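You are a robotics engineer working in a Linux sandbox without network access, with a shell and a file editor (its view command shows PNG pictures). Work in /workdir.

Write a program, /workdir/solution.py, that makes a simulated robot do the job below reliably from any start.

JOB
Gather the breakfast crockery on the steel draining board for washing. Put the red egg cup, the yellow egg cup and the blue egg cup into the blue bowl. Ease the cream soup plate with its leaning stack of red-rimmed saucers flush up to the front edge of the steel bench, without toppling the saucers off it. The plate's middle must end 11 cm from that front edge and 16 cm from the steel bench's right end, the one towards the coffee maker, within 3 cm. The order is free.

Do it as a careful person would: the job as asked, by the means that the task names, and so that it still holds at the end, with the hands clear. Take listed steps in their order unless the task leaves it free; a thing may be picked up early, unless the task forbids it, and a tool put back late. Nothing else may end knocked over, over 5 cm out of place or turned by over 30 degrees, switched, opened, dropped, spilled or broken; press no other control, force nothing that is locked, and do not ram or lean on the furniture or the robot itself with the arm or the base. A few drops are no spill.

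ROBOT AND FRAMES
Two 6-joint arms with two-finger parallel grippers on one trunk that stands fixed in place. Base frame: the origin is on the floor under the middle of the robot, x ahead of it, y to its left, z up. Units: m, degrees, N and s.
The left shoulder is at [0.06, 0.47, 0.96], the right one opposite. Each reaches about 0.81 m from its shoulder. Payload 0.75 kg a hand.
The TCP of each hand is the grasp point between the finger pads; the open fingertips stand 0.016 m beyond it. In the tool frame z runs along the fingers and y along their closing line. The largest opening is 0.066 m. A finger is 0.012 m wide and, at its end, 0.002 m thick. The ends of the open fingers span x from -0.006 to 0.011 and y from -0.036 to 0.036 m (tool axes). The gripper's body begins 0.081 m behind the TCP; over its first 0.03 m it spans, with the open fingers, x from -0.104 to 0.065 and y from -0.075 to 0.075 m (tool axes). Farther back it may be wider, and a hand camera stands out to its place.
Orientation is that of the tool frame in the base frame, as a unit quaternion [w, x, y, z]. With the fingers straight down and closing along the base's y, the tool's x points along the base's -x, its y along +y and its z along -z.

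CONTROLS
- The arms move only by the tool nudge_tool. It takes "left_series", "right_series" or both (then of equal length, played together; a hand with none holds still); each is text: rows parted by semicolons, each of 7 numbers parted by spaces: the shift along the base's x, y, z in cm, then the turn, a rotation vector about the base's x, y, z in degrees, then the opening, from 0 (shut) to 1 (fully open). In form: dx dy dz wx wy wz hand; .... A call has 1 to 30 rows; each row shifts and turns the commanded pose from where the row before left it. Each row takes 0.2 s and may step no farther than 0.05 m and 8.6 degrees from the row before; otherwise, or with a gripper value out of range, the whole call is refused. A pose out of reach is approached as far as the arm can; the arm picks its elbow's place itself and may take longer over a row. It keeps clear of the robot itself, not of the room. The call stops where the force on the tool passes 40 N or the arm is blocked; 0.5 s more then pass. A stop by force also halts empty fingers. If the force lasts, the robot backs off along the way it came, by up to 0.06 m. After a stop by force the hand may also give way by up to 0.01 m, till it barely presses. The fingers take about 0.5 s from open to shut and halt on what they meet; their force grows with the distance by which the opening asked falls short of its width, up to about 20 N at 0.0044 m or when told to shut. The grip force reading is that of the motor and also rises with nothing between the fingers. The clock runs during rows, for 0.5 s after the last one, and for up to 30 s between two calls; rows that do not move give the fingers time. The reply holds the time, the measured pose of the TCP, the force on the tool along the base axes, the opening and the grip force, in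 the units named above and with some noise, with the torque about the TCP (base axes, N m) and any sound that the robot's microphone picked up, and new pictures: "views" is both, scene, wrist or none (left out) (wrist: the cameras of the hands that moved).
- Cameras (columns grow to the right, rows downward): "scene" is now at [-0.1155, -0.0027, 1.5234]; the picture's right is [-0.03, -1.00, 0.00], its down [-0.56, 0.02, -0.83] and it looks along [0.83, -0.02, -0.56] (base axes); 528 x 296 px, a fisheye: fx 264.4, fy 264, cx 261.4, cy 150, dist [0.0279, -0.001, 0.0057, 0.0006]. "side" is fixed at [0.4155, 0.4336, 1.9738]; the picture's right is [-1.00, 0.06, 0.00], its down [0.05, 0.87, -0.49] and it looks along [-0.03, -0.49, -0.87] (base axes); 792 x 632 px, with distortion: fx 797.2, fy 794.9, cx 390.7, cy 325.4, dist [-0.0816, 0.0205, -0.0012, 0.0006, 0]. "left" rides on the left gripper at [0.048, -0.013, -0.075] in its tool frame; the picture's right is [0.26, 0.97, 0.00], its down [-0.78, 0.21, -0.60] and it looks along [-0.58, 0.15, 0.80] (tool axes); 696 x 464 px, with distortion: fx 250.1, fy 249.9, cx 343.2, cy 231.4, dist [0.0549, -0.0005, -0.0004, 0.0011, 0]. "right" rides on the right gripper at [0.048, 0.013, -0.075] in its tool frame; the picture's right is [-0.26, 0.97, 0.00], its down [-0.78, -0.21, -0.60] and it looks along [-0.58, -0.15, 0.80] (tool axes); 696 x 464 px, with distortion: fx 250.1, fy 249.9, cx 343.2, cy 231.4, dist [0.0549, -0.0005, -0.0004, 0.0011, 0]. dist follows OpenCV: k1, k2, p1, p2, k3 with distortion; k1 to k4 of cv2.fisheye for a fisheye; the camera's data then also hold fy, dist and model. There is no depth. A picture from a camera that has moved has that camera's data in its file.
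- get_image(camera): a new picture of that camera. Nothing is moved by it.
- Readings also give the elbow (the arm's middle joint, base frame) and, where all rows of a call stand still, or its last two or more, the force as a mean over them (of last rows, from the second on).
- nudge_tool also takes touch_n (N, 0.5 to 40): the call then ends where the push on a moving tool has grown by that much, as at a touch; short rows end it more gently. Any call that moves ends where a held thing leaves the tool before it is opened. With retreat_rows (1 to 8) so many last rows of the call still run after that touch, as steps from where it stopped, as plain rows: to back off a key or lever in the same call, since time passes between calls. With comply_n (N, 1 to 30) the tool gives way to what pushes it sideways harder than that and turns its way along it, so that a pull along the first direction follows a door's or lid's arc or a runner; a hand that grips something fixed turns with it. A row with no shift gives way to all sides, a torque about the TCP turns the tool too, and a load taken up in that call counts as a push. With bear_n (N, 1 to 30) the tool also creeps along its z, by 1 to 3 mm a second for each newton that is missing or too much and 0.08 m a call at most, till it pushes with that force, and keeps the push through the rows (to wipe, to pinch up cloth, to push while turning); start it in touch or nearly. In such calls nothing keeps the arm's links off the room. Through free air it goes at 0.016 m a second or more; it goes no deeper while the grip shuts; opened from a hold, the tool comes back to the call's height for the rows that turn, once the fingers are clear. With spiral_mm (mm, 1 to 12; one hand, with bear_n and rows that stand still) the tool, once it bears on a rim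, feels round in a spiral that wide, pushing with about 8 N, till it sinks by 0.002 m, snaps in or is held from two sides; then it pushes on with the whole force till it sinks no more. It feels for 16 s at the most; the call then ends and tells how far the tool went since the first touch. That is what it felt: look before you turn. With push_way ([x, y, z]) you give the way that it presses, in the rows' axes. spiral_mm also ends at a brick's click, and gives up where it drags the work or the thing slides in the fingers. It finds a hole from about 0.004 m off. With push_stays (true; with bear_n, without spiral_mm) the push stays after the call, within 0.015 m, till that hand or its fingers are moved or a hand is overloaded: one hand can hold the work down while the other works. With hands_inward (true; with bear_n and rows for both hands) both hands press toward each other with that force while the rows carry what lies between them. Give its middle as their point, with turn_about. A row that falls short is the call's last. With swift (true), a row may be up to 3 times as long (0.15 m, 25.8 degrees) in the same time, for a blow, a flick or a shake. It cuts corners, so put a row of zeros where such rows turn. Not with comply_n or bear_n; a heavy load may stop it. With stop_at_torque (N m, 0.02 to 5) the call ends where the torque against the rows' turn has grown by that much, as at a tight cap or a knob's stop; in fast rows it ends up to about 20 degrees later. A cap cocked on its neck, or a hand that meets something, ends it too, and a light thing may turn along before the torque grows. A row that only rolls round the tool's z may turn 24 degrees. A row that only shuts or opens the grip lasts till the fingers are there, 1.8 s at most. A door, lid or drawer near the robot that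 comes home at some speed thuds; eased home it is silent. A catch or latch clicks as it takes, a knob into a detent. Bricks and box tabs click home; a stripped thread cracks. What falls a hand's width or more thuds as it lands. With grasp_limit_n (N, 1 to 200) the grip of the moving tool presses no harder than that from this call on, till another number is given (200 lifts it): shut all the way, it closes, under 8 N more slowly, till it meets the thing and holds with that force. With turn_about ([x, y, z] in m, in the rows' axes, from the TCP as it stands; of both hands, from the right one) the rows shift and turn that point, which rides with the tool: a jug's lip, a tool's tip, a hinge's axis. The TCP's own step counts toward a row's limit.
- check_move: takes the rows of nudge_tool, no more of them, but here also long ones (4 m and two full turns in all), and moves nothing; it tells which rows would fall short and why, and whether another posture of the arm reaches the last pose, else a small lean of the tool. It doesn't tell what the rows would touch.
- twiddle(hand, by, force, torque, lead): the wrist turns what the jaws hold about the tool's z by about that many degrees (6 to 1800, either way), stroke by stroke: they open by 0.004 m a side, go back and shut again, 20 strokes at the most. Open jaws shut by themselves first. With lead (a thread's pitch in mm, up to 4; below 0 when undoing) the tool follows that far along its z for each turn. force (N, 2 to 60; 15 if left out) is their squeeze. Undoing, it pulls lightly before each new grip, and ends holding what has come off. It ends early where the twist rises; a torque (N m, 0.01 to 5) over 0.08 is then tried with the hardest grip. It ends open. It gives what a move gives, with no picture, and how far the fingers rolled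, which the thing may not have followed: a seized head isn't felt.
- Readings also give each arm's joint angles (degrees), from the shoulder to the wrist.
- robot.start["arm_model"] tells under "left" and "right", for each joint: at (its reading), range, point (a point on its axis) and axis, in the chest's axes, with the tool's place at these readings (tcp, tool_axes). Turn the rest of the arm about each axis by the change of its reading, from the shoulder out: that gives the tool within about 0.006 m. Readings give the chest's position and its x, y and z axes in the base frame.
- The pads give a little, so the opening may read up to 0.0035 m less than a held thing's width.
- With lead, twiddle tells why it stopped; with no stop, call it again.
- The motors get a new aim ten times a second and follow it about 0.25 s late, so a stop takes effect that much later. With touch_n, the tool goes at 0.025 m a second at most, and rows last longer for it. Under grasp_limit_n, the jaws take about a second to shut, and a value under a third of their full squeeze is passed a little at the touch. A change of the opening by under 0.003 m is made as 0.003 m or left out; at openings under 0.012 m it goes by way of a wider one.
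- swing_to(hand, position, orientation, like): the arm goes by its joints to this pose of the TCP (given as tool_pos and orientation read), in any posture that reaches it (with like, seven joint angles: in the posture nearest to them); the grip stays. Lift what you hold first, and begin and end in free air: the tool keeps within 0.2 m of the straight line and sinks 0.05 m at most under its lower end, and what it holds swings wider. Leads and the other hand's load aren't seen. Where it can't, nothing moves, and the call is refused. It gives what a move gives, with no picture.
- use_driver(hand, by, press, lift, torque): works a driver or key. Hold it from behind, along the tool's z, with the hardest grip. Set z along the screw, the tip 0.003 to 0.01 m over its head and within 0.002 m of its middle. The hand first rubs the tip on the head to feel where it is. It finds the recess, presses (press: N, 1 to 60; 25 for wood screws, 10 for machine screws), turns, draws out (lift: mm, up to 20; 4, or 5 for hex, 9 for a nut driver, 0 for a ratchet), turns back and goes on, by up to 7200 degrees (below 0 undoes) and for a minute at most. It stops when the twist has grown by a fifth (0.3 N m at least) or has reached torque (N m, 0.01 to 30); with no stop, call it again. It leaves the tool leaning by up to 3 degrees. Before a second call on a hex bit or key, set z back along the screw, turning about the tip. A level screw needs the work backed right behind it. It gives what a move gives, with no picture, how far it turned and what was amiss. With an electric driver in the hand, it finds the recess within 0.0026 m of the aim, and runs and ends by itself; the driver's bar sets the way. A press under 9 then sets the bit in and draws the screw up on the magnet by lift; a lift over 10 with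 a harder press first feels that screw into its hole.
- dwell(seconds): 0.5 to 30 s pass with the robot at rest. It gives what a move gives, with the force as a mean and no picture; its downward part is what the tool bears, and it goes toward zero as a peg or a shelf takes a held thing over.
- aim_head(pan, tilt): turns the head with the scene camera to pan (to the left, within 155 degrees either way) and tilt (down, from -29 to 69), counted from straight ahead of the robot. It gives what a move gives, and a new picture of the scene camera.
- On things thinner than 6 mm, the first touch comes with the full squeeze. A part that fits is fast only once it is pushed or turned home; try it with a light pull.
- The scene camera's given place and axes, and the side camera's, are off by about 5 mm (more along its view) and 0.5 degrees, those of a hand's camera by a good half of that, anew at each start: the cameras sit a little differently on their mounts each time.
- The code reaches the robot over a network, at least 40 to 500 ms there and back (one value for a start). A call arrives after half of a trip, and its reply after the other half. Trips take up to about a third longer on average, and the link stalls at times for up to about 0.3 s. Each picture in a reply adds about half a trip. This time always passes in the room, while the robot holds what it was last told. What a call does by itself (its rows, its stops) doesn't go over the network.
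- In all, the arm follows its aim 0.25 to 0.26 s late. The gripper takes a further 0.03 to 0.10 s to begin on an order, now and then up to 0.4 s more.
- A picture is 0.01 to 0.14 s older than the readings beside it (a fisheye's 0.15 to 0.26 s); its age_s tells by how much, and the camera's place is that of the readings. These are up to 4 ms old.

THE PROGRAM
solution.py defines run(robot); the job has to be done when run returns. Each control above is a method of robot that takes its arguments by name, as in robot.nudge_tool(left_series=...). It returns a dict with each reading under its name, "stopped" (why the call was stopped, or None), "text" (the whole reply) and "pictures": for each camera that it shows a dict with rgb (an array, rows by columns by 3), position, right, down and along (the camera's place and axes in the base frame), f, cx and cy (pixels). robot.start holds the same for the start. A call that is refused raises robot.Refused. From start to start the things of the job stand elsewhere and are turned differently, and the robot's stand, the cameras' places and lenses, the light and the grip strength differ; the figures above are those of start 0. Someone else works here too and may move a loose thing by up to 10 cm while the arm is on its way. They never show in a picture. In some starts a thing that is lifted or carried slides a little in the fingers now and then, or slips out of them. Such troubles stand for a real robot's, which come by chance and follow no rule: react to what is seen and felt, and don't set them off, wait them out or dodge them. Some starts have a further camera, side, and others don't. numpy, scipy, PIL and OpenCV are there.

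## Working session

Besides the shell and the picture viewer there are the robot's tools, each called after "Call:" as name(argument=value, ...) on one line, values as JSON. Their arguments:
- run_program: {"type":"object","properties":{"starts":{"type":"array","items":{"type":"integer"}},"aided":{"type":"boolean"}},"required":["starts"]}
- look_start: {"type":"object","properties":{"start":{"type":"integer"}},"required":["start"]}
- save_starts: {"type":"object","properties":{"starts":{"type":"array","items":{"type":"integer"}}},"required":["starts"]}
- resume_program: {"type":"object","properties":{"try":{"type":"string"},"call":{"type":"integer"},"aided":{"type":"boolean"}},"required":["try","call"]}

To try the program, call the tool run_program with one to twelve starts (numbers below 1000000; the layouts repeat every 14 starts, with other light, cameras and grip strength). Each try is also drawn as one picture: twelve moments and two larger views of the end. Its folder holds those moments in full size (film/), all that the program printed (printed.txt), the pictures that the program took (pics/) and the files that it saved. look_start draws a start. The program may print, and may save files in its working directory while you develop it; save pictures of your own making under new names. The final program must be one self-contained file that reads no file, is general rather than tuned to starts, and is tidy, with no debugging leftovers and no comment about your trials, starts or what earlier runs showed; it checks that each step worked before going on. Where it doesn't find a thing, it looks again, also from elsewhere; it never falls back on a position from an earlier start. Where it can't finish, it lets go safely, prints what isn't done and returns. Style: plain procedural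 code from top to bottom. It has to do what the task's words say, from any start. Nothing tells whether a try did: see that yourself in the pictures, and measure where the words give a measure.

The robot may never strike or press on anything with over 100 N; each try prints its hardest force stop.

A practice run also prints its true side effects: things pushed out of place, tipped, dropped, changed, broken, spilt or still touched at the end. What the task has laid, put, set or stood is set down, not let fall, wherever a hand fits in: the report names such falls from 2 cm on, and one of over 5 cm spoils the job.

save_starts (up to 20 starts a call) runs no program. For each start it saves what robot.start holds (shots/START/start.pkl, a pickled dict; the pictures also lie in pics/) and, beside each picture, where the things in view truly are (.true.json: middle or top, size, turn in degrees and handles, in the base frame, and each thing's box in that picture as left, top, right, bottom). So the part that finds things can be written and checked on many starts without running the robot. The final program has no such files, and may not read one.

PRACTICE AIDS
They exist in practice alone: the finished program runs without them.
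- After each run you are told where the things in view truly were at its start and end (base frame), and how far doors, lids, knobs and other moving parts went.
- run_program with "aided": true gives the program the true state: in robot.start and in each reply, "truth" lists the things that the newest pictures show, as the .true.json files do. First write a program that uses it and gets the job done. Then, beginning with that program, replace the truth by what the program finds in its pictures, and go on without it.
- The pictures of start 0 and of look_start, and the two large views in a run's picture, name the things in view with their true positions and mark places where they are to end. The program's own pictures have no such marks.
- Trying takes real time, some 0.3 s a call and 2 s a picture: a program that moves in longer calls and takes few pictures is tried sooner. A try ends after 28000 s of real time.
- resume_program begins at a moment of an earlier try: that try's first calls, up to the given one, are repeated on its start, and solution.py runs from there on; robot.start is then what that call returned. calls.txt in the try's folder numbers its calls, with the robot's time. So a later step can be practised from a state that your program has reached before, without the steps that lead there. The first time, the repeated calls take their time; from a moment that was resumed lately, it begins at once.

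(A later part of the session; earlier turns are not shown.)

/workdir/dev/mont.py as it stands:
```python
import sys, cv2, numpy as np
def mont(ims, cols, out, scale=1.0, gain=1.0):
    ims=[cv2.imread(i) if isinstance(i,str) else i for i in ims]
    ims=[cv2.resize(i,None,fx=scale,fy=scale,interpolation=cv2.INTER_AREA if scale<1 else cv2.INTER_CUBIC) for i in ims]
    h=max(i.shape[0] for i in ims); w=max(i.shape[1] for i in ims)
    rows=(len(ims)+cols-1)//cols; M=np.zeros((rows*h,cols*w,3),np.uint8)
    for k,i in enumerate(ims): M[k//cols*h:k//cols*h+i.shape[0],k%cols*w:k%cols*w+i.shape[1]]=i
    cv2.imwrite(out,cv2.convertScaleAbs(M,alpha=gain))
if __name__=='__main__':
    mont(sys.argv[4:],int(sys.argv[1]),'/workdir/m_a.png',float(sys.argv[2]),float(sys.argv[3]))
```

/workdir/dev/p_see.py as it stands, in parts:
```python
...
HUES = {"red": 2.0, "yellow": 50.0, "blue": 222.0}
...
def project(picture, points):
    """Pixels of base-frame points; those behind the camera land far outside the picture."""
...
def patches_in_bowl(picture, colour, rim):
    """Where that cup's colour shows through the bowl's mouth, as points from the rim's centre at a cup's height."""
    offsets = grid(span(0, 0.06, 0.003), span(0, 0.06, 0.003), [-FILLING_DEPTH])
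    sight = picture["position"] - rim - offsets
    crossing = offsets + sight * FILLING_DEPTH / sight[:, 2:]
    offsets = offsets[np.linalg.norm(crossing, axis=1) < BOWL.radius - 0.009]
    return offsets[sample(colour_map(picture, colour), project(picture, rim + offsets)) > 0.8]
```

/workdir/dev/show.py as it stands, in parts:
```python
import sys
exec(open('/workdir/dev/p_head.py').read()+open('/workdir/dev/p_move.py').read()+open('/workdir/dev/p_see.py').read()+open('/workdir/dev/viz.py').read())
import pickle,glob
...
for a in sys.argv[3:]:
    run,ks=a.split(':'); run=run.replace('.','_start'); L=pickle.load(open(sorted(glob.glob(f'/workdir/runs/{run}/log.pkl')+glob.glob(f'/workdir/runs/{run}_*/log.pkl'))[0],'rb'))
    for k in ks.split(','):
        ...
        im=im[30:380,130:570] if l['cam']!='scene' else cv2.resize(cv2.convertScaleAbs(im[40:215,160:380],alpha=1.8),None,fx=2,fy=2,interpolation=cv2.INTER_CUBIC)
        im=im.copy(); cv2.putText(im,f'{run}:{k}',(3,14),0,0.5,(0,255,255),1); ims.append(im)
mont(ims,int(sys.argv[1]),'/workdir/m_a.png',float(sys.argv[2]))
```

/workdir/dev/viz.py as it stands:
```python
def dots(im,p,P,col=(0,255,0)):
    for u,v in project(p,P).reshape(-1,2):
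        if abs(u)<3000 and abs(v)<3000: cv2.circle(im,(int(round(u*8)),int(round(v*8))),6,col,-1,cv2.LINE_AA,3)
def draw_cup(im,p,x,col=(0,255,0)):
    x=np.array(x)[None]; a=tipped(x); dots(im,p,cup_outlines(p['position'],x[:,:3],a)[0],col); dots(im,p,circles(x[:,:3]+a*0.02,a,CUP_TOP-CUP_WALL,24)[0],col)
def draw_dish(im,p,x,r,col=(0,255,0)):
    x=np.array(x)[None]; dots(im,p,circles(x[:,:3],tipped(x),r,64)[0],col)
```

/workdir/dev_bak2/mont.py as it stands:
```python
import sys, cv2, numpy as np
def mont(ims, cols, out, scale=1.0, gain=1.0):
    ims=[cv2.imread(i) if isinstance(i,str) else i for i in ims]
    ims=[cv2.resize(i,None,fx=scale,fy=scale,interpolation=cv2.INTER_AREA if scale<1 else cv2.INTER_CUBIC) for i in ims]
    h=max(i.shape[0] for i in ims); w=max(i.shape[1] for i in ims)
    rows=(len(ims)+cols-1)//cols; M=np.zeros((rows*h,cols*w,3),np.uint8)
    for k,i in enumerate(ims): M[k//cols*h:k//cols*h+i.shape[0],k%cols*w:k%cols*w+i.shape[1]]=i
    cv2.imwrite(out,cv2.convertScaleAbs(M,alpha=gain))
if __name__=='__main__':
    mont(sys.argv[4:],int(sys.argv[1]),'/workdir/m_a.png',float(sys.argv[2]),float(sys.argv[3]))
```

View /workdir/m_a.png

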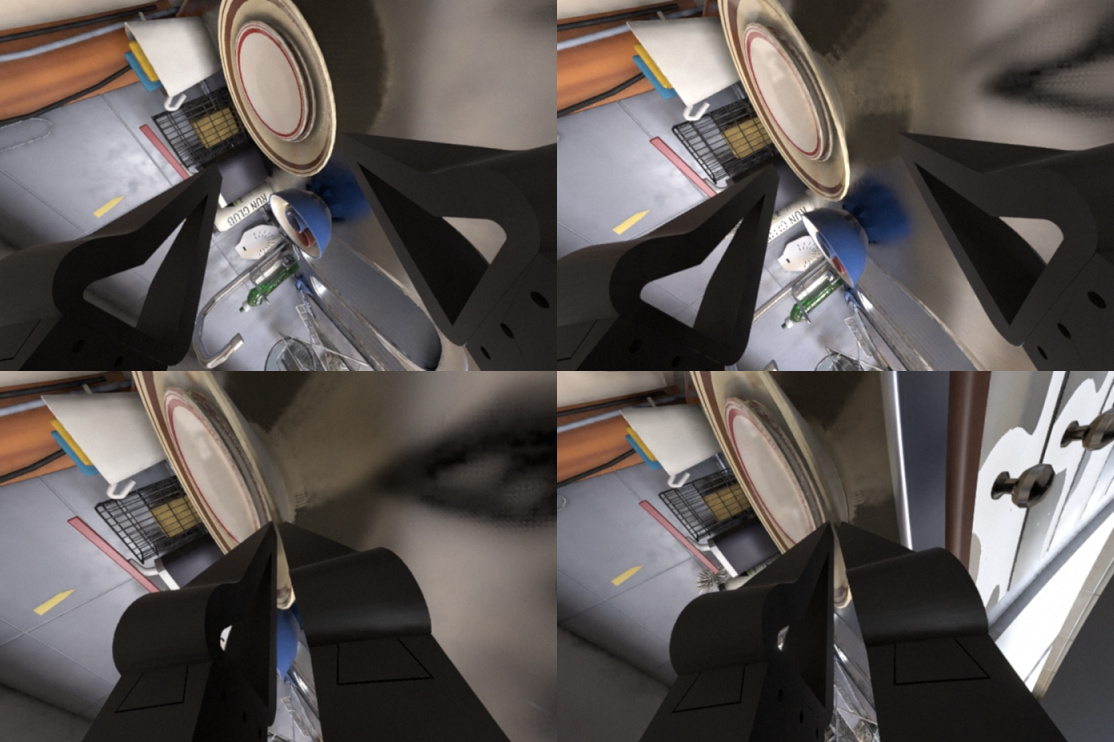

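View /workdir/runs/013_start2/film.png

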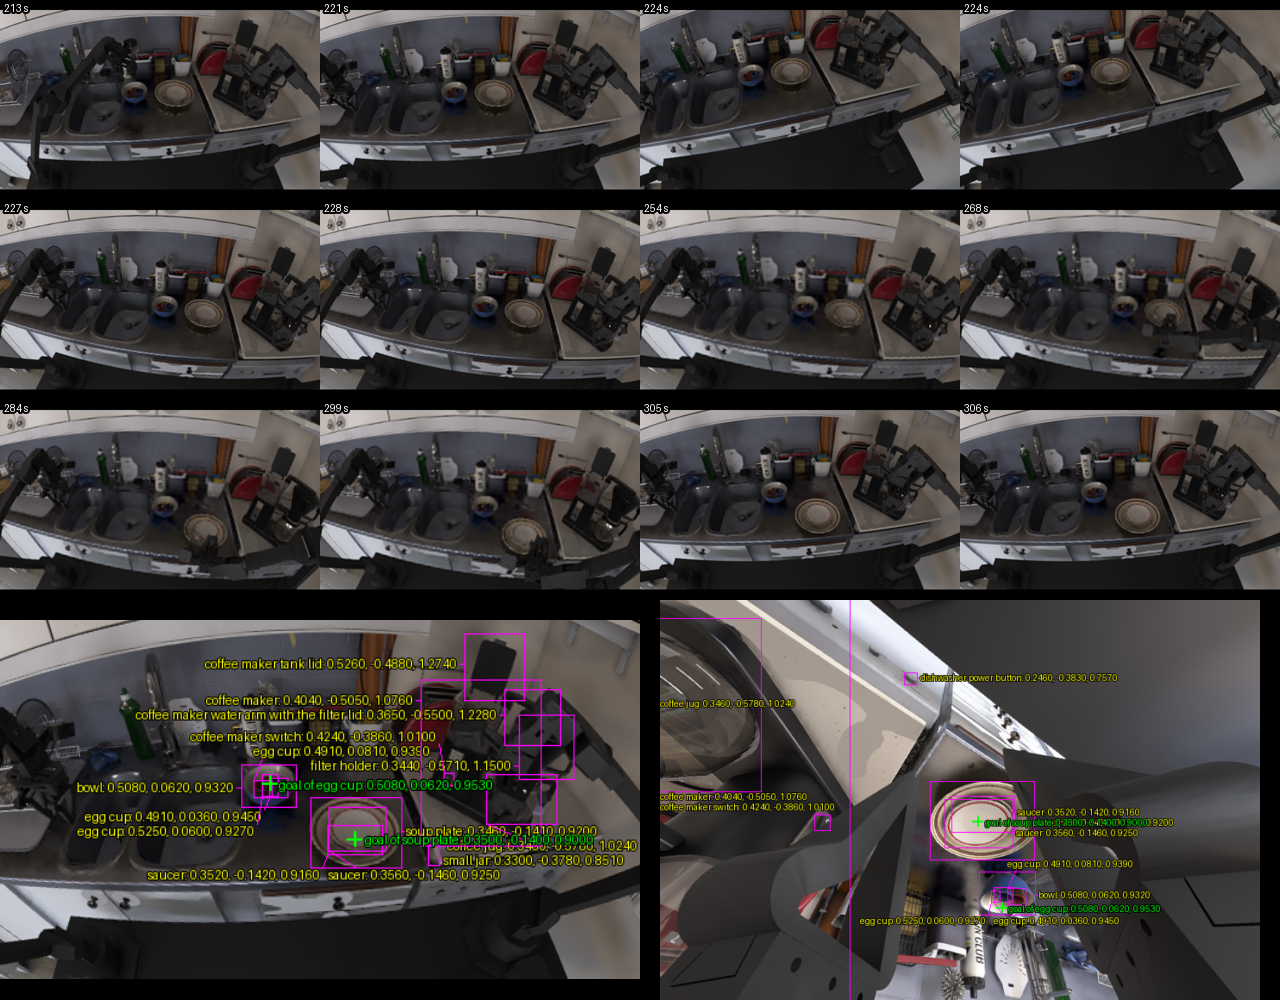

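Call:
run_program(starts=[0,1,3,5,10,12], aided=true)

```text
start 0: the program ran to its end; ended at 276 s after 158 calls; force stops 0; side effects: none; picture: runs/014_start0/film.png
truly, at the start (base frame, m): egg cup middle [0.399, -0.258, 0.92], turned -163.0 degrees; bowl middle [0.56, 0.074, 0.932], turned 163.0 degrees; egg cup middle [0.41, 0.062, 0.92], turned 26.0 degrees; egg cup middle [0.445, -0.05, 0.92], turned -105.0 degrees; soup plate middle [0.6, -0.15, 0.92], turned -90.0 degrees; steel draining board top [0.55, -0.08, 0.9], turned -90.0 degrees; coffee maker switch middle [0.524, -0.386, 1.01], turned to -0.0 degrees (shut 0.0, open 24.0); saucer middle [0.605, -0.161, 0.925], turned -90.0 degrees; saucer middle [0.6, -0.156, 0.916], turned -90.0 degrees; small jar middle [0.43, -0.378, 0.851], turned -90.0 degrees
truly, at the end (base frame, m): egg cup middle [0.559, 0.069, 0.971], turned -125.0 degrees; bowl middle [0.549, 0.074, 0.932], turned 168.0 degrees; egg cup middle [0.566, 0.068, 0.928], turned 49.0 degrees; egg cup middle [0.527, 0.079, 0.936], turned -87.0 degrees; soup plate middle [0.442, -0.139, 0.92], turned -88.0 degrees; steel draining board top [0.55, -0.08, 0.9], turned -90.0 degrees; filter holder middle [0.444, -0.571, 1.15], turned -116.0 degrees; coffee maker water arm with the filter lid middle [0.465, -0.55, 1.228], turned to 0.0 degrees (shut 0.0, open 75.0); coffee maker switch middle [0.524, -0.386, 1.01], turned to -0.0 degrees (shut 0.0, open 24.0); coffee jug middle [0.446, -0.578, 1.024], turned -104.0 degrees; saucer middle [0.449, -0.152, 0.925], turned -93.0 degrees; small jar middle [0.43, -0.378, 0.851], turned -90.0 degrees; saucer middle [0.444, -0.146, 0.916], turned -91.0 degrees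; coffee maker middle [0.504, -0.505, 1.076], turned -136.0 degrees; dishwasher power button middle [0.346, -0.383, 0.757], slid to -0.0 (shut 0.0, open 0.004)
truly, parts that move: coffee maker switch turns from 0 (shut) to 24 (open) degrees: -0 at the start, -0 to -0 on the way, -0 at the end; coffee maker water arm with the filter lid turns from 0 (shut) to 75 (open) degrees: 0 at the start, 0 to 0 on the way, 0 at the end; dishwasher power button slides from 0 (shut) to 4 (open) mm: -0 at the start, -0 to -0 on the way, -0 at the end; dishwasher start button slides from 0 (shut) to 4 (open) mm: -0 at the start, -0 to -0 on the way, -0 at the end; pull-out bread board slides from 0 (shut) to 320 (open) mm: 0 at the start, 0 to 0 on the way, 0 at the end; top sink bench drawer slides from 0 (shut) to 380 (open) mm: 0 at the start, 0 to 0 on the way, 0 at the end; second sink bench drawer slides from 0 (shut) to 380 (open) mm: 0 at the start, 0 to 0 on the way, 0 at the end; dishwasher water valve turns from 0 (shut) to 90 (open) degrees: 0 at the start, 0 to 0 on the way, 0 at the end
Setback: the blue egg cup is not where it was
Done.

start 1: the program ran to its end; ended at 225 s after 142 calls; force stops 0; side effects: none; picture: runs/014_start1/film.png
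truly, at the start (base frame, m): egg cup middle [0.371, -0.266, 0.92], turned 87.0 degrees; bowl middle [0.55, 0.053, 0.932], turned 93.0 degrees; egg cup middle [0.406, 0.029, 0.92], turned -52.0 degrees; egg cup middle [0.382, -0.047, 0.92], turned -101.0 degrees; soup plate middle [0.55, -0.15, 0.92], turned -90.0 degrees; steel draining board top [0.5, -0.08, 0.9], turned -90.0 degrees; coffee maker switch middle [0.474, -0.386, 1.01], turned to -0.0 degrees (shut 0.0, open 24.0); coffee maker water arm with the filter lid middle [0.415, -0.55, 1.228], turned to 0.0 degrees (shut 0.0, open 75.0); filter holder middle [0.394, -0.571, 1.15], turned -116.0 degrees; saucer middle [0.555, -0.161, 0.925], turned -90.0 degrees; coffee maker middle [0.454, -0.505, 1.076], turned -136.0 degrees; saucer middle [0.55, -0.156, 0.916], turned -90.0 degrees; small jar middle [0.38, -0.378, 0.851], turned -90.0 degrees; coffee jug middle [0.396, -0.578, 1.024], turned -104.0 degrees; coffee maker tank lid middle [0.576, -0.488, 1.274], turned to 100.0 degrees (shut 0.0, open 105.0); pull-out bread board middle [0.541, -0.097, 0.836], slid to 0.0 (shut 0.0, open 0.32)
truly, at the end (base frame, m): egg cup middle [0.536, 0.024, 0.949], turned 120.0 degrees; bowl middle [0.55, 0.055, 0.932], turned 87.0 degrees; egg cup middle [0.576, 0.055, 0.932], turned -49.0 degrees; egg cup middle [0.529, 0.058, 0.933], turned -5.0 degrees; soup plate middle [0.391, -0.146, 0.92], turned -93.0 degrees; steel draining board top [0.5, -0.08, 0.9], turned -90.0 degrees; filter holder middle [0.394, -0.571, 1.15], turned -116.0 degrees; coffee maker water arm with the filter lid middle [0.415, -0.55, 1.228], turned to 0.0 degrees (shut 0.0, open 75.0); coffee maker switch middle [0.474, -0.386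, 1.01], turned to -0.0 degrees (shut 0.0, open 24.0); coffee jug middle [0.396, -0.578, 1.024], turned -104.0 degrees; saucer middle [0.4, -0.155, 0.925], turned -89.0 degrees; saucer middle [0.396, -0.151, 0.916], turned -90.0 degrees; small jar middle [0.38, -0.378, 0.851], turned -90.0 degrees; coffee maker middle [0.454, -0.505, 1.076], turned -136.0 degrees; dishwasher power button middle [0.296, -0.383, 0.757], slid to -0.0 (shut 0.0, open 0.004)
truly, parts that move: coffee maker switch turns from 0 (shut) to 24 (open) degrees: -0 at the start, -0 to -0 on the way, -0 at the end; coffee maker water arm with the filter lid turns from 0 (shut) to 75 (open) degrees: 0 at the start, 0 to 0 on the way, 0 at the end; coffee maker tank lid turns from 0 (shut) to 105 (open) degrees: 100 at the start, 100 to 100 on the way, 100 at the end; pull-out bread board slides from 0 (shut) to 320 (open) mm: 0 at the start, 0 to 0 on the way, 0 at the end; dishwasher power button slides from 0 (shut) to 4 (open) mm: -0 at the start, -0 to -0 on the way, -0 at the end; dishwasher start button slides from 0 (shut) to 4 (open) mm: -0 at the start, -0 to -0 on the way, -0 at the end; top sink bench drawer slides from 0 (shut) to 380 (open) mm: 0 at the start, 0 to 0 on the way, 0 at the end; second sink bench drawer slides from 0 (shut) to 380 (open) mm: 0 at the start, 0 to 0 on the way, 0 at the end
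Done.

start 3: the program ran to its end; ended at 271 s after 130 calls; force stops 0; side effects: none; picture: runs/014_start3/film.png
truly, at the start (base frame, m): egg cup middle [0.296, -0.1, 0.92], turned -81.0 degrees; bowl middle [0.555, 0.105, 0.932], turned 179.0 degrees; egg cup middle [0.347, 0.138, 0.92], turned -159.0 degrees; egg cup middle [0.283, 0.033, 0.92], turned 67.0 degrees; soup plate middle [0.5, -0.1, 0.92], turned -90.0 degrees; steel draining board top [0.45, -0.03, 0.9], turned -90.0 degrees; coffee maker switch middle [0.424, -0.336, 1.01], turned to -0.0 degrees (shut 0.0, open 24.0); saucer middle [0.505, -0.111, 0.925], turned -90.0 degrees; saucer middle [0.5, -0.106, 0.916], turned -90.0 degrees; small jar middle [0.33, -0.328, 0.851], turned -90.0 degrees; coffee maker middle [0.404, -0.455, 1.076], turned -136.0 degrees; coffee maker water arm with the filter lid middle [0.365, -0.5, 1.228], turned to 0.0 degrees (shut 0.0, open 75.0); filter holder middle [0.344, -0.521, 1.15], turned -116.0 degrees; pull-out bread board middle [0.491, -0.046, 0.836], slid to 0.0 (shut 0.0, open 0.32); coffee jug middle [0.346, -0.528, 1.024], turned -104.0 degrees; coffee maker tank lid middle [0.526, -0.438, 1.274], turned to 100.0 degrees (shut 0.0, open 105.0)
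truly, at the end (base frame, m): egg cup middle [0.576, 0.096, 0.965], turned -68.0 degrees; bowl middle [0.544, 0.102, 0.932], turned 178.0 degrees; egg cup middle [0.562, 0.1, 0.928], turned -143.0 degrees; egg cup middle [0.521, 0.104, 0.937], turned 111.0 degrees; soup plate middle [0.344, -0.095, 0.92], turned -92.0 degrees; steel draining board top [0.45, -0.03, 0.9], turned -90.0 degrees; filter holder middle [0.344, -0.521, 1.15], turned -116.0 degrees; coffee maker water arm with the filter lid middle [0.365, -0.5, 1.228], turned to 0.0 degrees (shut 0.0, open 75.0); coffee maker switch middle [0.424, -0.336, 1.01], turned to -0.0 degrees (shut 0.0, open 24.0); coffee jug middle [0.346, -0.528, 1.024], turned -104.0 degrees; coffee maker middle [0.404, -0.455, 1.076], turned -136.0 degrees; saucer middle [0.355, -0.1, 0.925], turned -87.0 degrees; saucer middle [0.351, -0.097, 0.916], turned -88.0 degrees; coffee maker tank lid middle [0.526, -0.438, 1.274], turned to 100.0 degrees (shut 0.0, open 105.0); dishwasher power button middle [0.246, -0.333, 0.757], slid to -0.0 (shut 0.0, open 0.004); kettle switch middle [0.318, -0.432, 1.536], turned to 0.0 degrees (shut 0.0, open 14.0)
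truly, parts that move: coffee maker switch turns from 0 (shut) to 24 (open) degrees: -0 at the start, -0 to -0 on the way, -0 at the end; coffee maker water arm with the filter lid turns from 0 (shut) to 75 (open) degrees: 0 at the start, 0 to 0 on the way, 0 at the end; pull-out bread board slides from 0 (shut) to 320 (open) mm: 0 at the start, 0 to 0 on the way, 0 at the end; coffee maker tank lid turns from 0 (shut) to 105 (open) degrees: 100 at the start, 100 to 100 on the way, 100 at the end; dishwasher power button slides from 0 (shut) to 4 (open) mm: -0 at the start, -0 to -0 on the way, -0 at the end; dishwasher start button slides from 0 (shut) to 4 (open) mm: -0 at the start, -0 to -0 on the way, -0 at the end; kettle switch turns from 0 (shut) to 14 (open) degrees: 0 at the start, 0 to 0 on the way, 0 at the end; top sink bench drawer slides from 0 (shut) to 380 (open) mm: 0 at the start, 0 to 0 on the way, 0 at the end
Done.

start 5: the program ran to its end; ended at 277 s after 155 calls; force stops 1, the hardest at 40 N; side effects: egg cup was let fall 2 cm into its place; picture: runs/014_start5/film.png
truly, at the start (base frame, m): egg cup middle [0.421, -0.229, 0.92], turned -179.0 degrees; bowl middle [0.565, 0.06, 0.932], turned -86.0 degrees; egg cup middle [0.439, 0.095, 0.92], turned -16.0 degrees; egg cup middle [0.372, -0.032, 0.92], turned -157.0 degrees; soup plate middle [0.6, -0.15, 0.92], turned -90.0 degrees; steel draining board top [0.55, -0.08, 0.9], turned -90.0 degrees; coffee maker switch middle [0.524, -0.386, 1.01], turned to -0.0 degrees (shut 0.0, open 24.0); saucer middle [0.605, -0.161, 0.925], turned -90.0 degrees; saucer middle [0.6, -0.156, 0.916], turned -90.0 degrees; small jar middle [0.43, -0.378, 0.851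], turned -90.0 degrees
truly, at the end (base frame, m): egg cup middle [0.551, 0.037, 0.944], turned -136.0 degrees; bowl middle [0.566, 0.062, 0.932], turned -85.0 degrees; egg cup middle [0.584, 0.06, 0.928], turned -10.0 degrees; egg cup middle [0.549, 0.08, 0.939], turned -143.0 degrees; soup plate middle [0.451, -0.14, 0.92], turned -93.0 degrees; steel draining board top [0.55, -0.08, 0.9], turned -90.0 degrees; filter holder middle [0.444, -0.571, 1.15], turned -116.0 degrees; coffee maker water arm with the filter lid middle [0.465, -0.55, 1.228], turned to 0.0 degrees (shut 0.0, open 75.0); coffee maker switch middle [0.524, -0.386, 1.01], turned to -0.0 degrees (shut 0.0, open 24.0); coffee jug middle [0.446, -0.578, 1.024], turned -104.0 degrees; small jar middle [0.43, -0.378, 0.851], turned -90.0 degrees; saucer middle [0.459, -0.144, 0.924], turned -86.0 degrees; saucer middle [0.456, -0.141, 0.916], turned -86.0 degrees; coffee maker middle [0.504, -0.505, 1.076], turned -136.0 degrees; dishwasher power button middle [0.346, -0.383, 0.757], slid to -0.0 (shut 0.0, open 0.004)
truly, parts that move: coffee maker switch turns from 0 (shut) to 24 (open) degrees: -0 at the start, -0 to -0 on the way, -0 at the end; coffee maker water arm with the filter lid turns from 0 (shut) to 75 (open) degrees: 0 at the start, 0 to 0 on the way, 0 at the end; dishwasher power button slides from 0 (shut) to 4 (open) mm: -0 at the start, -0 to -0 on the way, -0 at the end; pull-out bread board slides from 0 (shut) to 320 (open) mm: 0 at the start, 0 to 0 on the way, 0 at the end; top sink bench drawer slides from 0 (shut) to 380 (open) mm: 0 at the start, 0 to 0 on the way, 0 at the end; second sink bench drawer slides from 0 (shut) to 380 (open) mm: 0 at the start, 0 to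 0 on the way, 0 at the end; dishwasher start button slides from 0 (shut) to 4 (open) mm: -0 at the start, -0 to -0 on the way, -0 at the end
STOP left 56.2 stopped in row 25 (left hand): the force on the tool passed its limit at 40 N (the readings are from after the stop); the commanded pose is now the measured one
Setback: the blue egg cup is not where it was
Done.

start 10: the program ran to its end; ended at 291 s after 158 calls; force stops 1, the hardest at 40 N; side effects: none; picture: runs/014_start10/film.png
truly, at the start (base frame, m): egg cup middle [0.354, -0.152, 0.92], turned 106.0 degrees; bowl middle [0.621, 0.074, 0.932], turned 72.0 degrees; egg cup middle [0.487, 0.067, 0.92], turned -11.0 degrees; egg cup middle [0.368, -0.03, 0.92], turned -76.0 degrees; soup plate middle [0.55, -0.15, 0.92], turned -90.0 degrees; steel draining board top [0.5, -0.08, 0.9], turned -90.0 degrees; coffee maker switch middle [0.474, -0.386, 1.01], turned to -0.0 degrees (shut 0.0, open 24.0); saucer middle [0.555, -0.161, 0.925], turned -90.0 degrees; saucer middle [0.55, -0.156, 0.916], turned -90.0 degrees; small jar middle [0.38, -0.378, 0.851], turned -90.0 degrees; pull-out bread board middle [0.541, -0.097, 0.836], slid to 0.0 (shut 0.0, open 0.32); coffee maker middle [0.454, -0.505, 1.076], turned -136.0 degrees
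truly, at the end (base frame, m): egg cup middle [0.607, 0.04, 0.946], turned 138.0 degrees; bowl middle [0.616, 0.07, 0.932], turned 72.0 degrees; egg cup middle [0.634, 0.07, 0.927], turned -9.0 degrees; egg cup middle [0.595, 0.085, 0.94], turned -40.0 degrees; soup plate middle [0.398, -0.142, 0.92], turned -92.0 degrees; steel draining board top [0.5, -0.08, 0.9], turned -90.0 degrees; filter holder middle [0.394, -0.571, 1.15], turned -116.0 degrees; coffee maker water arm with the filter lid middle [0.415, -0.55, 1.228], turned to 0.0 degrees (shut 0.0, open 75.0); coffee maker switch middle [0.474, -0.386, 1.01], turned to -0.0 degrees (shut 0.0, open 24.0); coffee jug middle [0.396, -0.578, 1.024], turned -104.0 degrees; small jar middle [0.38, -0.378, 0.851], turned -90.0 degrees; saucer middle [0.405, -0.143, 0.924], turned -81.0 degrees; coffee maker middle [0.454, -0.505, 1.076], turned -136.0 degrees; saucer middle [0.402, -0.141, 0.916], turned -82.0 degrees; dishwasher power button middle [0.296, -0.383, 0.757], slid to -0.0 (shut 0.0, open 0.004); dishwasher start button middle [0.296, -0.455, 0.757], slid to -0.0 (shut 0.0, open 0.004)
truly, parts that move: coffee maker switch turns from 0 (shut) to 24 (open) degrees: -0 at the start, -0 to -0 on the way, -0 at the end; pull-out bread board slides from 0 (shut) to 320 (open) mm: 0 at the start, 0 to 0 on the way, 0 at the end; coffee maker water arm with the filter lid turns from 0 (shut) to 75 (open) degrees: 0 at the start, 0 to 0 on the way, 0 at the end; dishwasher power button slides from 0 (shut) to 4 (open) mm: -0 at the start, -0 to -0 on the way, -0 at the end; dishwasher start button slides from 0 (shut) to 4 (open) mm: -0 at the start, -0 to -0 on the way, -0 at the end; top sink bench drawer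 slides from 0 (shut) to 380 (open) mm: 0 at the start, 0 to 0 on the way, 0 at the end; tap spout turns from -50 (shut) to 50 (open) degrees: 18 at the start, 18 to 18 on the way, 18 at the end; second sink bench drawer slides from 0 (shut) to 380 (open) mm: 0 at the start, 0 to 0 on the way, 0 at the end
STOP left 47.6 stopped in row 2 (left hand): the force on the tool passed its limit at 40 N (the readings are from after the stop); the commanded pose is now the measured one
Done.

start 12: the program ran to its end; ended at 190 s after 117 calls; force stops 0; side effects: none; picture: runs/014_start12/film.png
truly, at the start (base frame, m): egg cup middle [0.345, -0.101, 0.92], turned -177.0 degrees; bowl middle [0.578, 0.078, 0.932], turned -77.0 degrees; egg cup middle [0.33, 0.105, 0.92], turned 120.0 degrees; egg cup middle [0.451, 0.021, 0.92], turned 72.0 degrees; soup plate middle [0.55, -0.15, 0.92], turned -90.0 degrees; steel draining board top [0.5, -0.08, 0.9], turned -90.0 degrees; saucer middle [0.555, -0.161, 0.925], turned -90.0 degrees; coffee maker switch middle [0.474, -0.386, 1.01], turned to -0.0 degrees (shut 0.0, open 24.0); saucer middle [0.55, -0.156, 0.916], turned -90.0 degrees; small jar middle [0.38, -0.378, 0.851], turned -90.0 degrees; pull-out bread board middle [0.541, -0.096, 0.836], slid to 0.0 (shut 0.0, open 0.32); coffee maker middle [0.454, -0.505, 1.076], turned -136.0 degrees
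truly, at the end (base frame, m): egg cup middle [0.575, 0.044, 0.96], turned -154.0 degrees; bowl middle [0.578, 0.082, 0.932], turned -78.0 degrees; egg cup middle [0.594, 0.08, 0.926], turned 136.0 degrees; egg cup middle [0.554, 0.091, 0.94], turned 90.0 degrees; soup plate middle [0.395, -0.141, 0.92], turned -91.0 degrees; steel draining board top [0.5, -0.08, 0.9], turned -90.0 degrees; filter holder middle [0.394, -0.571, 1.15], turned -116.0 degrees; coffee maker water arm with the filter lid middle [0.415, -0.55, 1.228], turned to 0.0 degrees (shut 0.0, open 75.0); coffee maker switch middle [0.474, -0.386, 1.01], turned to -0.0 degrees (shut 0.0, open 24.0); coffee jug middle [0.396, -0.578, 1.024], turned -104.0 degrees; small jar middle [0.38, -0.378, 0.851], turned -90.0 degrees; saucer middle [0.405, -0.148, 0.925], turned -85.0 degrees; coffee maker middle [0.454, -0.505, 1.076], turned -136.0 degrees; saucer middle [0.4, -0.144, 0.916], turned -85.0 degrees; dishwasher power button middle [0.296, -0.383, 0.757], slid to -0.0 (shut 0.0, open 0.004); dishwasher start button middle [0.296, -0.455, 0.757], slid to -0.0 (shut 0.0, open 0.004)
truly, parts that move: coffee maker switch turns from 0 (shut) to 24 (open) degrees: -0 at the start, -0 to -0 on the way, -0 at the end; pull-out bread board slides from 0 (shut) to 320 (open) mm: 0 at the start, 0 to 0 on the way, 0 at the end; coffee maker water arm with the filter lid turns from 0 (shut) to 75 (open) degrees: 0 at the start, 0 to 0 on the way, 0 at the end; dishwasher power button slides from 0 (shut) to 4 (open) mm: -0 at the start, -0 to -0 on the way, -0 at the end; dishwasher start button slides from 0 (shut) to 4 (open) mm: -0 at the start, -0 to -0 on the way, -0 at the end; top sink bench drawer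 slides from 0 (shut) to 380 (open) mm: 0 at the start, 0 to 0 on the way, 0 at the end; second sink bench drawer slides from 0 (shut) to 380 (open) mm: 0 at the start, 0 to 0 on the way, 0 at the end
Done.
```

```bash
cd /workdir/dev; cat > b.sh <<'E'
#!/bin/bash
# bowl part: placements and inspections
awk '/^slide_plate/{exit} 1' /workdir/runs/$1/verbose.txt | awk '/^  look/{l=$0} /patch/{if(l!="")print l; l=""; print; next} /cup from rim|!!/{print}' | sed 's/sa\?u\[[^]]*\]\(\/[0-9]*\)\?//g;s/sou\[[^]]*\]//;s/  */ /g;s/\[ /[/g' | awk '/^ patch/{printf "%s",$0; next} {printf "\n%s",$0}' | cut -c1-190; echo
E
chmod +x b.sh; for s in 0 3 12 5; do echo == $s; ./b.sh 014_start$s; done
```

```text
== 0

 lowered t32 [578 67 956] err [-1 0 -2] cup from rim [16 -4 -31] aside 0
 look 7 left egg[399 -258 920] bow[560 74 932] egg[573 70 924] egg[445 -50 920]  patch red 111 [15 -3]
 lowered t85 [528 80 972] err [-3 1 1] cup from rim [-32 8 -11] aside 2
 look 15 left egg[399 -258 920] bow[549 74 932] egg[564 69 926]/5 egg[524 78 938]/10  patch red 97 [22 -7] patch yellow 156 [-27 3]
 lowered t134 [417 3 935] err [0 1 4] cup from rim [-149 -67 -44] aside 0
 lowered t169 [558 70 951] err [1 -5 39] cup from rim [10 -2 -35] aside 1
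 look 28 left egg[559 69 971]/13 bow[549 74 932] egg[566 68 928]/12 egg[527 79 936]/11  patch yellow 77 [-29 7] patch blue 216 [22 -9]
 !! the blue egg cup is not where it was
 look 34 left egg[559 69 971]/13 bow[549 74 932] egg[566 68 928]/12 egg[527 79 936]/11  patch yellow 71 [-23 8] patch blue 255 [25 -5]

== 3

 lowered t52 [573 104 945] err [-1 1 0] cup from rim [16 -4 -31] aside -1
 look 9 left egg[296 -100 920] bow[555 105 932] egg[567 104 924] egg[283 33 920]  patch red 116 [16 1]
 lowered t115 [526 113 963] err [-1 0 0] cup from rim [-32 8 -12] aside 1
 look 17 left egg[296 -100 920] bow[545 102 932] egg[563 99 928]/12 egg[522 104 938]/6  patch red 108 [23 -3] patch yellow 134 [-29 3]
 lowered t185 [560 100 944] err [4 -4 38] cup from rim [12 -4 -35] aside -1
 look 25 left egg[576 96 965]/45 bow[544 102 932] egg[562 100 928]/12 egg[521 104 937]/11  patch yellow 133 [-23 0] patch blue 243 [34 -6]

== 12

 lowered t34 [595 68 949] err [-3 2 -2] cup from rim [16 -4 -31] aside 0
 look 7 left egg[345 -101 920] bow[578 83 932] egg[592 82 924] egg[451 21 920]  patch red 102 [20 0]
 lowered t85 [549 89 968] err [0 2 1] cup from rim [-28 14 -14] aside 2
 look 15 left egg[345 -101 920] bow[578 84 932] egg[594 81 926]/5 egg[555 93 940]/14  patch red 110 [25 -3] patch yellow 117 [-17 3]
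 lowered t132 [566 39 987] err [2 1 3] cup from rim [-8 -40 4] aside 4
 look 23 left egg[575 44 960]/20 bow[578 82 932] egg[594 80 926]/5 egg[554 91 940]/14  patch red 118 [22 -1] patch yellow 144 [-17 3] patch blue 233 [10 -43]

== 5

 lowered t39 [578 53 950] err [-1 2 0] cup from rim [16 -4 -31] aside -1
 look 8 left egg[421 -229 920] bow[567 63 932] egg[578 60 924] egg[372 -32 920]  patch red 110 [17 -4]
 lowered t98 [536 71 973] err [1 1 0] cup from rim [-30 14 -12] aside 1
 look 16 left egg[421 -229 920] bow[566 62 932] egg[581 57 926]/7 egg[544 74 939]/10  patch red 121 [23 -8] patch yellow 140 [-17 16]
 !! the blue egg cup is not where it was
 lowered t168 [409 1 934] err [-1 0 1] cup from rim [-156 -58 -45] aside 0
 lowered t209 [547 21 993] err [2 1 -1] cup from rim [-16 -38 5] aside 4
 look 33 left egg[551 37 944]/7 bow[566 62 932] egg[584 60 928]/13 egg[549 80 939]/22  patch red 135 [26 -2] patch yellow 179 [-11 22] patch blue 126 [-5 -28]
```

```bash
cd /workdir/dev; cat > showb.py <<'E'
import sys
exec(open('/workdir/dev/p_head.py').read()+open('/workdir/dev/p_move.py').read()+open('/workdir/dev/p_see.py').read()+open('/workdir/dev/viz.py').read())
import pickle,glob
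from mont import mont
ims=[]
for a in sys.argv[3:]:
    run,ks=a.split(':'); run=run.replace('.','_start'); L=pickle.load(open(f'/workdir/runs/{run}/log.pkl','rb'))
    for k in ks.split(','):
        l=L[int(k)]; p=l['pic']; im=p['rgb'][...,::-1].copy(); rim=[f for f in l['fits'] if f[0]=='dish'][0][2]
        for name in HUES:
            x=patches_in_bowl(p,name,rim[:3])+rim[:3]
            if len(x): dots(im,p,x,dict(red=(255,255,0),yellow=(255,0,0),blue=(0,255,255))[name])
        draw_dish(im,p,rim,0.066,(255,0,255)); u,v=project(p,rim[:3]).astype(int)
        im=np.pad(im,((130,130),(130,130),(0,0)))[v+15:v+245,u+15:u+245].copy(); cv2.putText(im,f'{run}:{k}',(3,14),0,0.45,(0,255,255),1); ims.append(im)
mont(ims,int(sys.argv[1]),'/workdir/m_a.png',float(sys.argv[2]))
E
python showb.py 4 1.3 014.0:7,15,28 014.3:17,25 014.12:15,23 014.5:16
```

```text
(no output)
```

View /workdir/m_a.png

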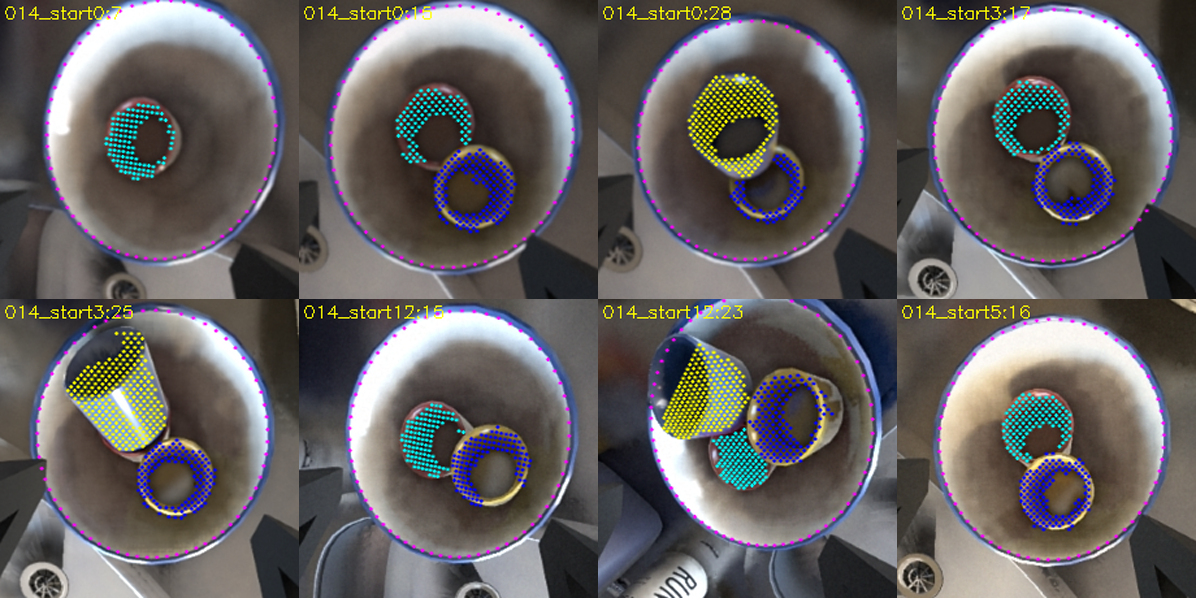

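```bash
cd /workdir/dev; for s in 0 3 1 5 10 12; do echo == $s; awk '/^slide_plate/{exit} 1' ../runs/014_start$s/verbose.txt | awk '/cup from rim/{print pl; print $0; n=2; next} /^  look/{pl=$0; if(n>0){print; n--}} /dish bowl/{pl=pl $0}' | sed 's/sa\?u\[[^]]*\]\(\/[0-9]*\)\?//g;s/sou\[[^]]*\]//;s/egg\[[^]]*\]\(\/[0-9]*\)\?//g;s/  */ /g;s/\[ /[/g;s/dish bowl \[[^]]*\]//;s/look [0-9]* left//;s/lowered t[0-9]* \[[^]]*\]//' | grep -v 'right\|scene' | paste - - - - | head -2 | cut -c1-200; done; grep -B9 '!!' ../runs/014_start5/verbose.txt | cut -c1-170;  grep -B6 '!!' ../runs/014_start0/verbose.txt | cut -c1-170
```

```text
== 0
  bow[560 74 932]  [1. -0.] 0.55 err [0 -1 6]	  err [-1 0 -2] cup from rim [16 -4 -31] aside 0	  bow[560 74 932] 	  bow[560 74 932] 
  bow[560 74 932]  [1. -1.] 0.39 err [-1 -1 5]	  err [-3 1 1] cup from rim [-32 8 -11] aside 2	  bow[559 74 932] 	  bow[549 74 932] 
== 3
  bow[555 105 932]  [-1. 1.] 0.56 err [3 2 -1]	  err [-1 1 0] cup from rim [16 -4 -31] aside -1	  bow[555 105 932] 	  bow[555 105 932] 
  bow[555 105 932]  [1. -1.] 0.34 err [3 0 -4]	  err [-1 0 0] cup from rim [-32 8 -12] aside 1	  bow[554 105 932] 	  bow[545 102 932] 
== 1
  bow[550 53 932]  [0. -0.] 0.59 err [0 -6 -6]	  err [-1 1 0] cup from rim [16 -4 -31] aside -0	  bow[551 53 932] 	  bow[553 63 932] 
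  bow[553 63 932]  [-3. 0.] 0.44 err [4 -4 0]	  err [-1 2 -2] cup from rim [-32 2 -13] aside 17	  bow[553 63 932] 	  bow[553 63 932] 
== 5
  bow[565 60 932]  [1. -0.] 0.55 err [-1 -4 3]	  err [-1 2 0] cup from rim [16 -4 -31] aside -1	  bow[565 60 932] 	  bow[567 63 932] 
  bow[567 63 932]  [-0. -0.] 0.38 err [-3 -5 5]	  err [1 1 0] cup from rim [-30 14 -12] aside 1	  bow[567 63 932] 	  bow[566 62 932] 
== 10
  bow[621 74 932]  [2. -1.] 0.57 err [1 1 3]	  err [-1 3 -4] cup from rim [16 -2 -27] aside -1	  bow[621 74 932] 	  bow[621 77 932] 
  bow[621 77 932]  [-0. -0.] 0.38 err [-1 1 3]	  err [1 4 1] cup from rim [-30 18 -9] aside -1	  bow[621 77 932] 	  bow[621 77 932] 
== 12
  bow[578 78 932]  [1. -0.] 0.59 err [-1 -6 3]	  err [-3 2 -2] cup from rim [16 -4 -31] aside 0	  bow[578 78 932] 	  bow[578 83 932] 
  bow[578 83 932]  [-0. -1.] 0.38 err [-2 -7 3]	  err [0 2 1] cup from rim [-28 14 -14] aside 2	  bow[578 83 932] 	  bow[578 84 932] 
  look 18 right egg[ 421 -229  920] bow[566  62 932] egg[581  57 926]/7 egg[544  74 939]/10 sou[ 600 -150  920] sau[ 605 -161  925]/2 sau[ 600 -156  916]
    camera right [ 0 -1 -2] skew [0. 0. 0.]
    cup blue [ 426 -229  923] [-3.  2.] 0.89 err [5 0 3]
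  r t132 to [ 405 -243  989] tilt20 err [ 3  1 -4] F6 w66.0  
  look 19 right egg[ 427 -156  920] bow[566  62 932] egg[581  57 926]/7 egg[544  74 939]/10 sou[ 600 -150  920] sau[ 605 -161  925]/2 sau[ 600 -156  916]
    camera right [ 0 -1 -2] skew [-2.  1.  1.]
    cup blue [0 0 0] [0. 0.] 0.00 err [-427  156 -920]
    cup blue [ 420 -168  898] [ -7. -24.] 0.25 err [ -7 -12 -22]
    cup blue [ 420 -170  902] [ 72. -39.] 0.16 err [ -7 -14 -18]
  !! the blue egg cup is not where it was
pick_cup left blue 20
  l t201 to [ 568  125 1036] tilt45 err [ -3   2 -18] F20 w66.0  
  l t202 to [ 568  125 1036] tilt45 err [ 2 -3 -1] F11 w66.0  
  look 30 left egg[559  69 971]/13 bow[549  74 932] egg[566  68 928]/12 egg[527  79 936]/11 sou[ 600 -150  920] sau[ 600 -156  916] sau[ 605 -161  925]/2
    cup blue [626  16 935] [ 2. -5.] 0.17 err [ 60 -52   7]
    cup blue [638   4 915] [57. 76.] 0.20 err [ 72 -64 -13]
  !! the blue egg cup is not where it was
```

```bash
cd /workdir/dev; for s in 0 1 3 5 10 12; do echo == $s $(grep 'scene True' ../runs/014_start$s/verbose.txt | sed 's/.*way//' | tr -d '\n' | sed 's/  */ /g'); awk '/^slide_plate/{p=1} p' ../runs/014_start$s/verbose.txt | awk '/dish plate/{printf " fit %s",$0} /w[0-9]\.[0-9] /{match($0,/err.*w[0-9.]*/); printf " | %s",substr($0,RSTART+3,RLENGTH-3)} /^  look/{if(match($0,/sou\[[^]]*\](\/[0-9]*)?/)) printf " %s",substr($0,RSTART+3,RLENGTH-3)}' | sed 's/dish plate \[[^]]*\]//g;s/  */ /g;s/\[ /[/g'; echo; done
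```

```text
== 0 [-157 8] [-157 8] [-158 10] [-157 10] [-158 8] [-157 8] [-157 8] [-156 9] [ 6 -4]
 [600 -150 920] fit [-1. -3.] 1.41 err [3 -14 -3] [600 -150 920] fit [-1. -1.] 1.21 err [1 -22 -5] | [1 -4 -3] F19 w3.2 [570 -151 921]/1 | [-1 -2 -3] F19 w3.2 [536 -149 920] | [-3 -1 -2] F19 w3.0 [504 -145 921]/1 | [-3 -1 -2] F18 w2.8 [473 -142 922]/2 | [-2 -1 -1] F20 w2.8 [443 -140 921]/1 | [-2 -1 0] F17 w2.8 [442 -140 921]/1 [442 -139 920]
== 1 [-152 4] [-154 5] [-152 2] [-152 6] [-154 7] [9 2]
 [550 -150 920] fit [0. 2.] 1.46 err [7 4 4] [550 -150 920] fit [-0. 0.] 1.21 err [7 10 7] | [0 -4 2] F19 w2.6 [519 -154 922]/2 | [-1 -2 4] F19 w2.6 [486 -152 923]/3 | [0 -2 4] F19 w2.6 [456 -151 923]/3 | [-1 -2 5] F18 w2.3 [423 -149 923]/3 | [-2 -2 5] F18 w2.6 [391 -148 923]/3 | [-2 -1 1] F14 w2.6 [391 -148 923]/3 [391 -146 920]
== 3 [-153 8] [-153 8] [-153 8] [-153 8] [4 3]
 [500 -100 920] fit [0. 1.] 1.45 err [-3 3 -4] [500 -100 920] fit [0. 0.] 1.23 err [-5 2 -1] | [2 -3 -3] F20 w2.3 [472 -103 920] | [0 -2 -3] F19 w2.3 [438 -100 920] | [-2 -1 -3] F19 w2.3 [406 -98 920] | [-2 -1 -2] F20 w2.3 [375 -96 920]/1 | [-3 -2 -2] F15 w2.3 [344 -95 921]/1 | [-3 -1 0] F7 w2.3 [345 -95 921]/1 [344 -95 920]
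== 5 [-148 13] [-148 14] [-147 14] [-145 12] [-147 14] [-147 14] [0 3]
 [600 -150 920] fit [0. 1.] 1.41 err [-6 16 3] [600 -150 920] fit [0. 0.] 1.17 err [-6 18 3] | [0 -4 -2] F19 w2.6 [571 -152 921]/1 | [-1 -2 -1] F18 w2.4 [540 -149 921]/1 | [-2 -1 -2] F18 w2.4 [510 -145 921]/1 | [-1 -2 -2] F18 w2.4 [481 -143 921]/1 | [-2 -2 -1] F18 w2.4 [450 -141 922]/2 | [-2 -1 -1] F4 w2.4 [450 -141 922]/2 [451 -140 920]
== 10 [-150 11] [-150 11] [-150 11] [-151 12] [-150 11] [3 1]
 [550 -150 920] fit [1. 1.] 1.41 err [-1 5 -1] [550 -150 920] fit [1. 0.] 1.20 err [0 6 2] | [1 -3 -3] F18 w2.6 [521 -152 920] | [-1 -3 -3] F17 w2.9 [489 -150 920] | [-2 -1 -2] F17 w2.9 [457 -146 920] | [-1 -1 -1] F16 w2.6 [428 -144 920]/1 | [-1 -2 -1] F17 w2.6 [397 -143 921]/1 | [-1 -2 0] F14 w2.6 [397 -143 921]/1 [398 -142 920]
== 12 [-153 10] [-153 9] [-153 10] [-153 10] [4 0]
 [550 -150 920] fit [-2. 0.] 1.41 err [-5 19 8] [550 -150 920] fit [-1. -0.] 1.20 err [-7 20 4] | [0 -3 -2] F19 w2.4 [520 -152 921]/1 | [0 -3 -1] F19 w2.4 [488 -150 921]/1 | [-1 -2 -1] F17 w2.4 [457 -147 921]/1 | [-1 0 0] F17 w2.4 [426 -143 921]/1 | [-2 -1 0] F16 w2.4 [395 -142 922]/2 | [-2 -1 0] F12 w2.4 [395 -142 922]/2 [395 -141 920]
```

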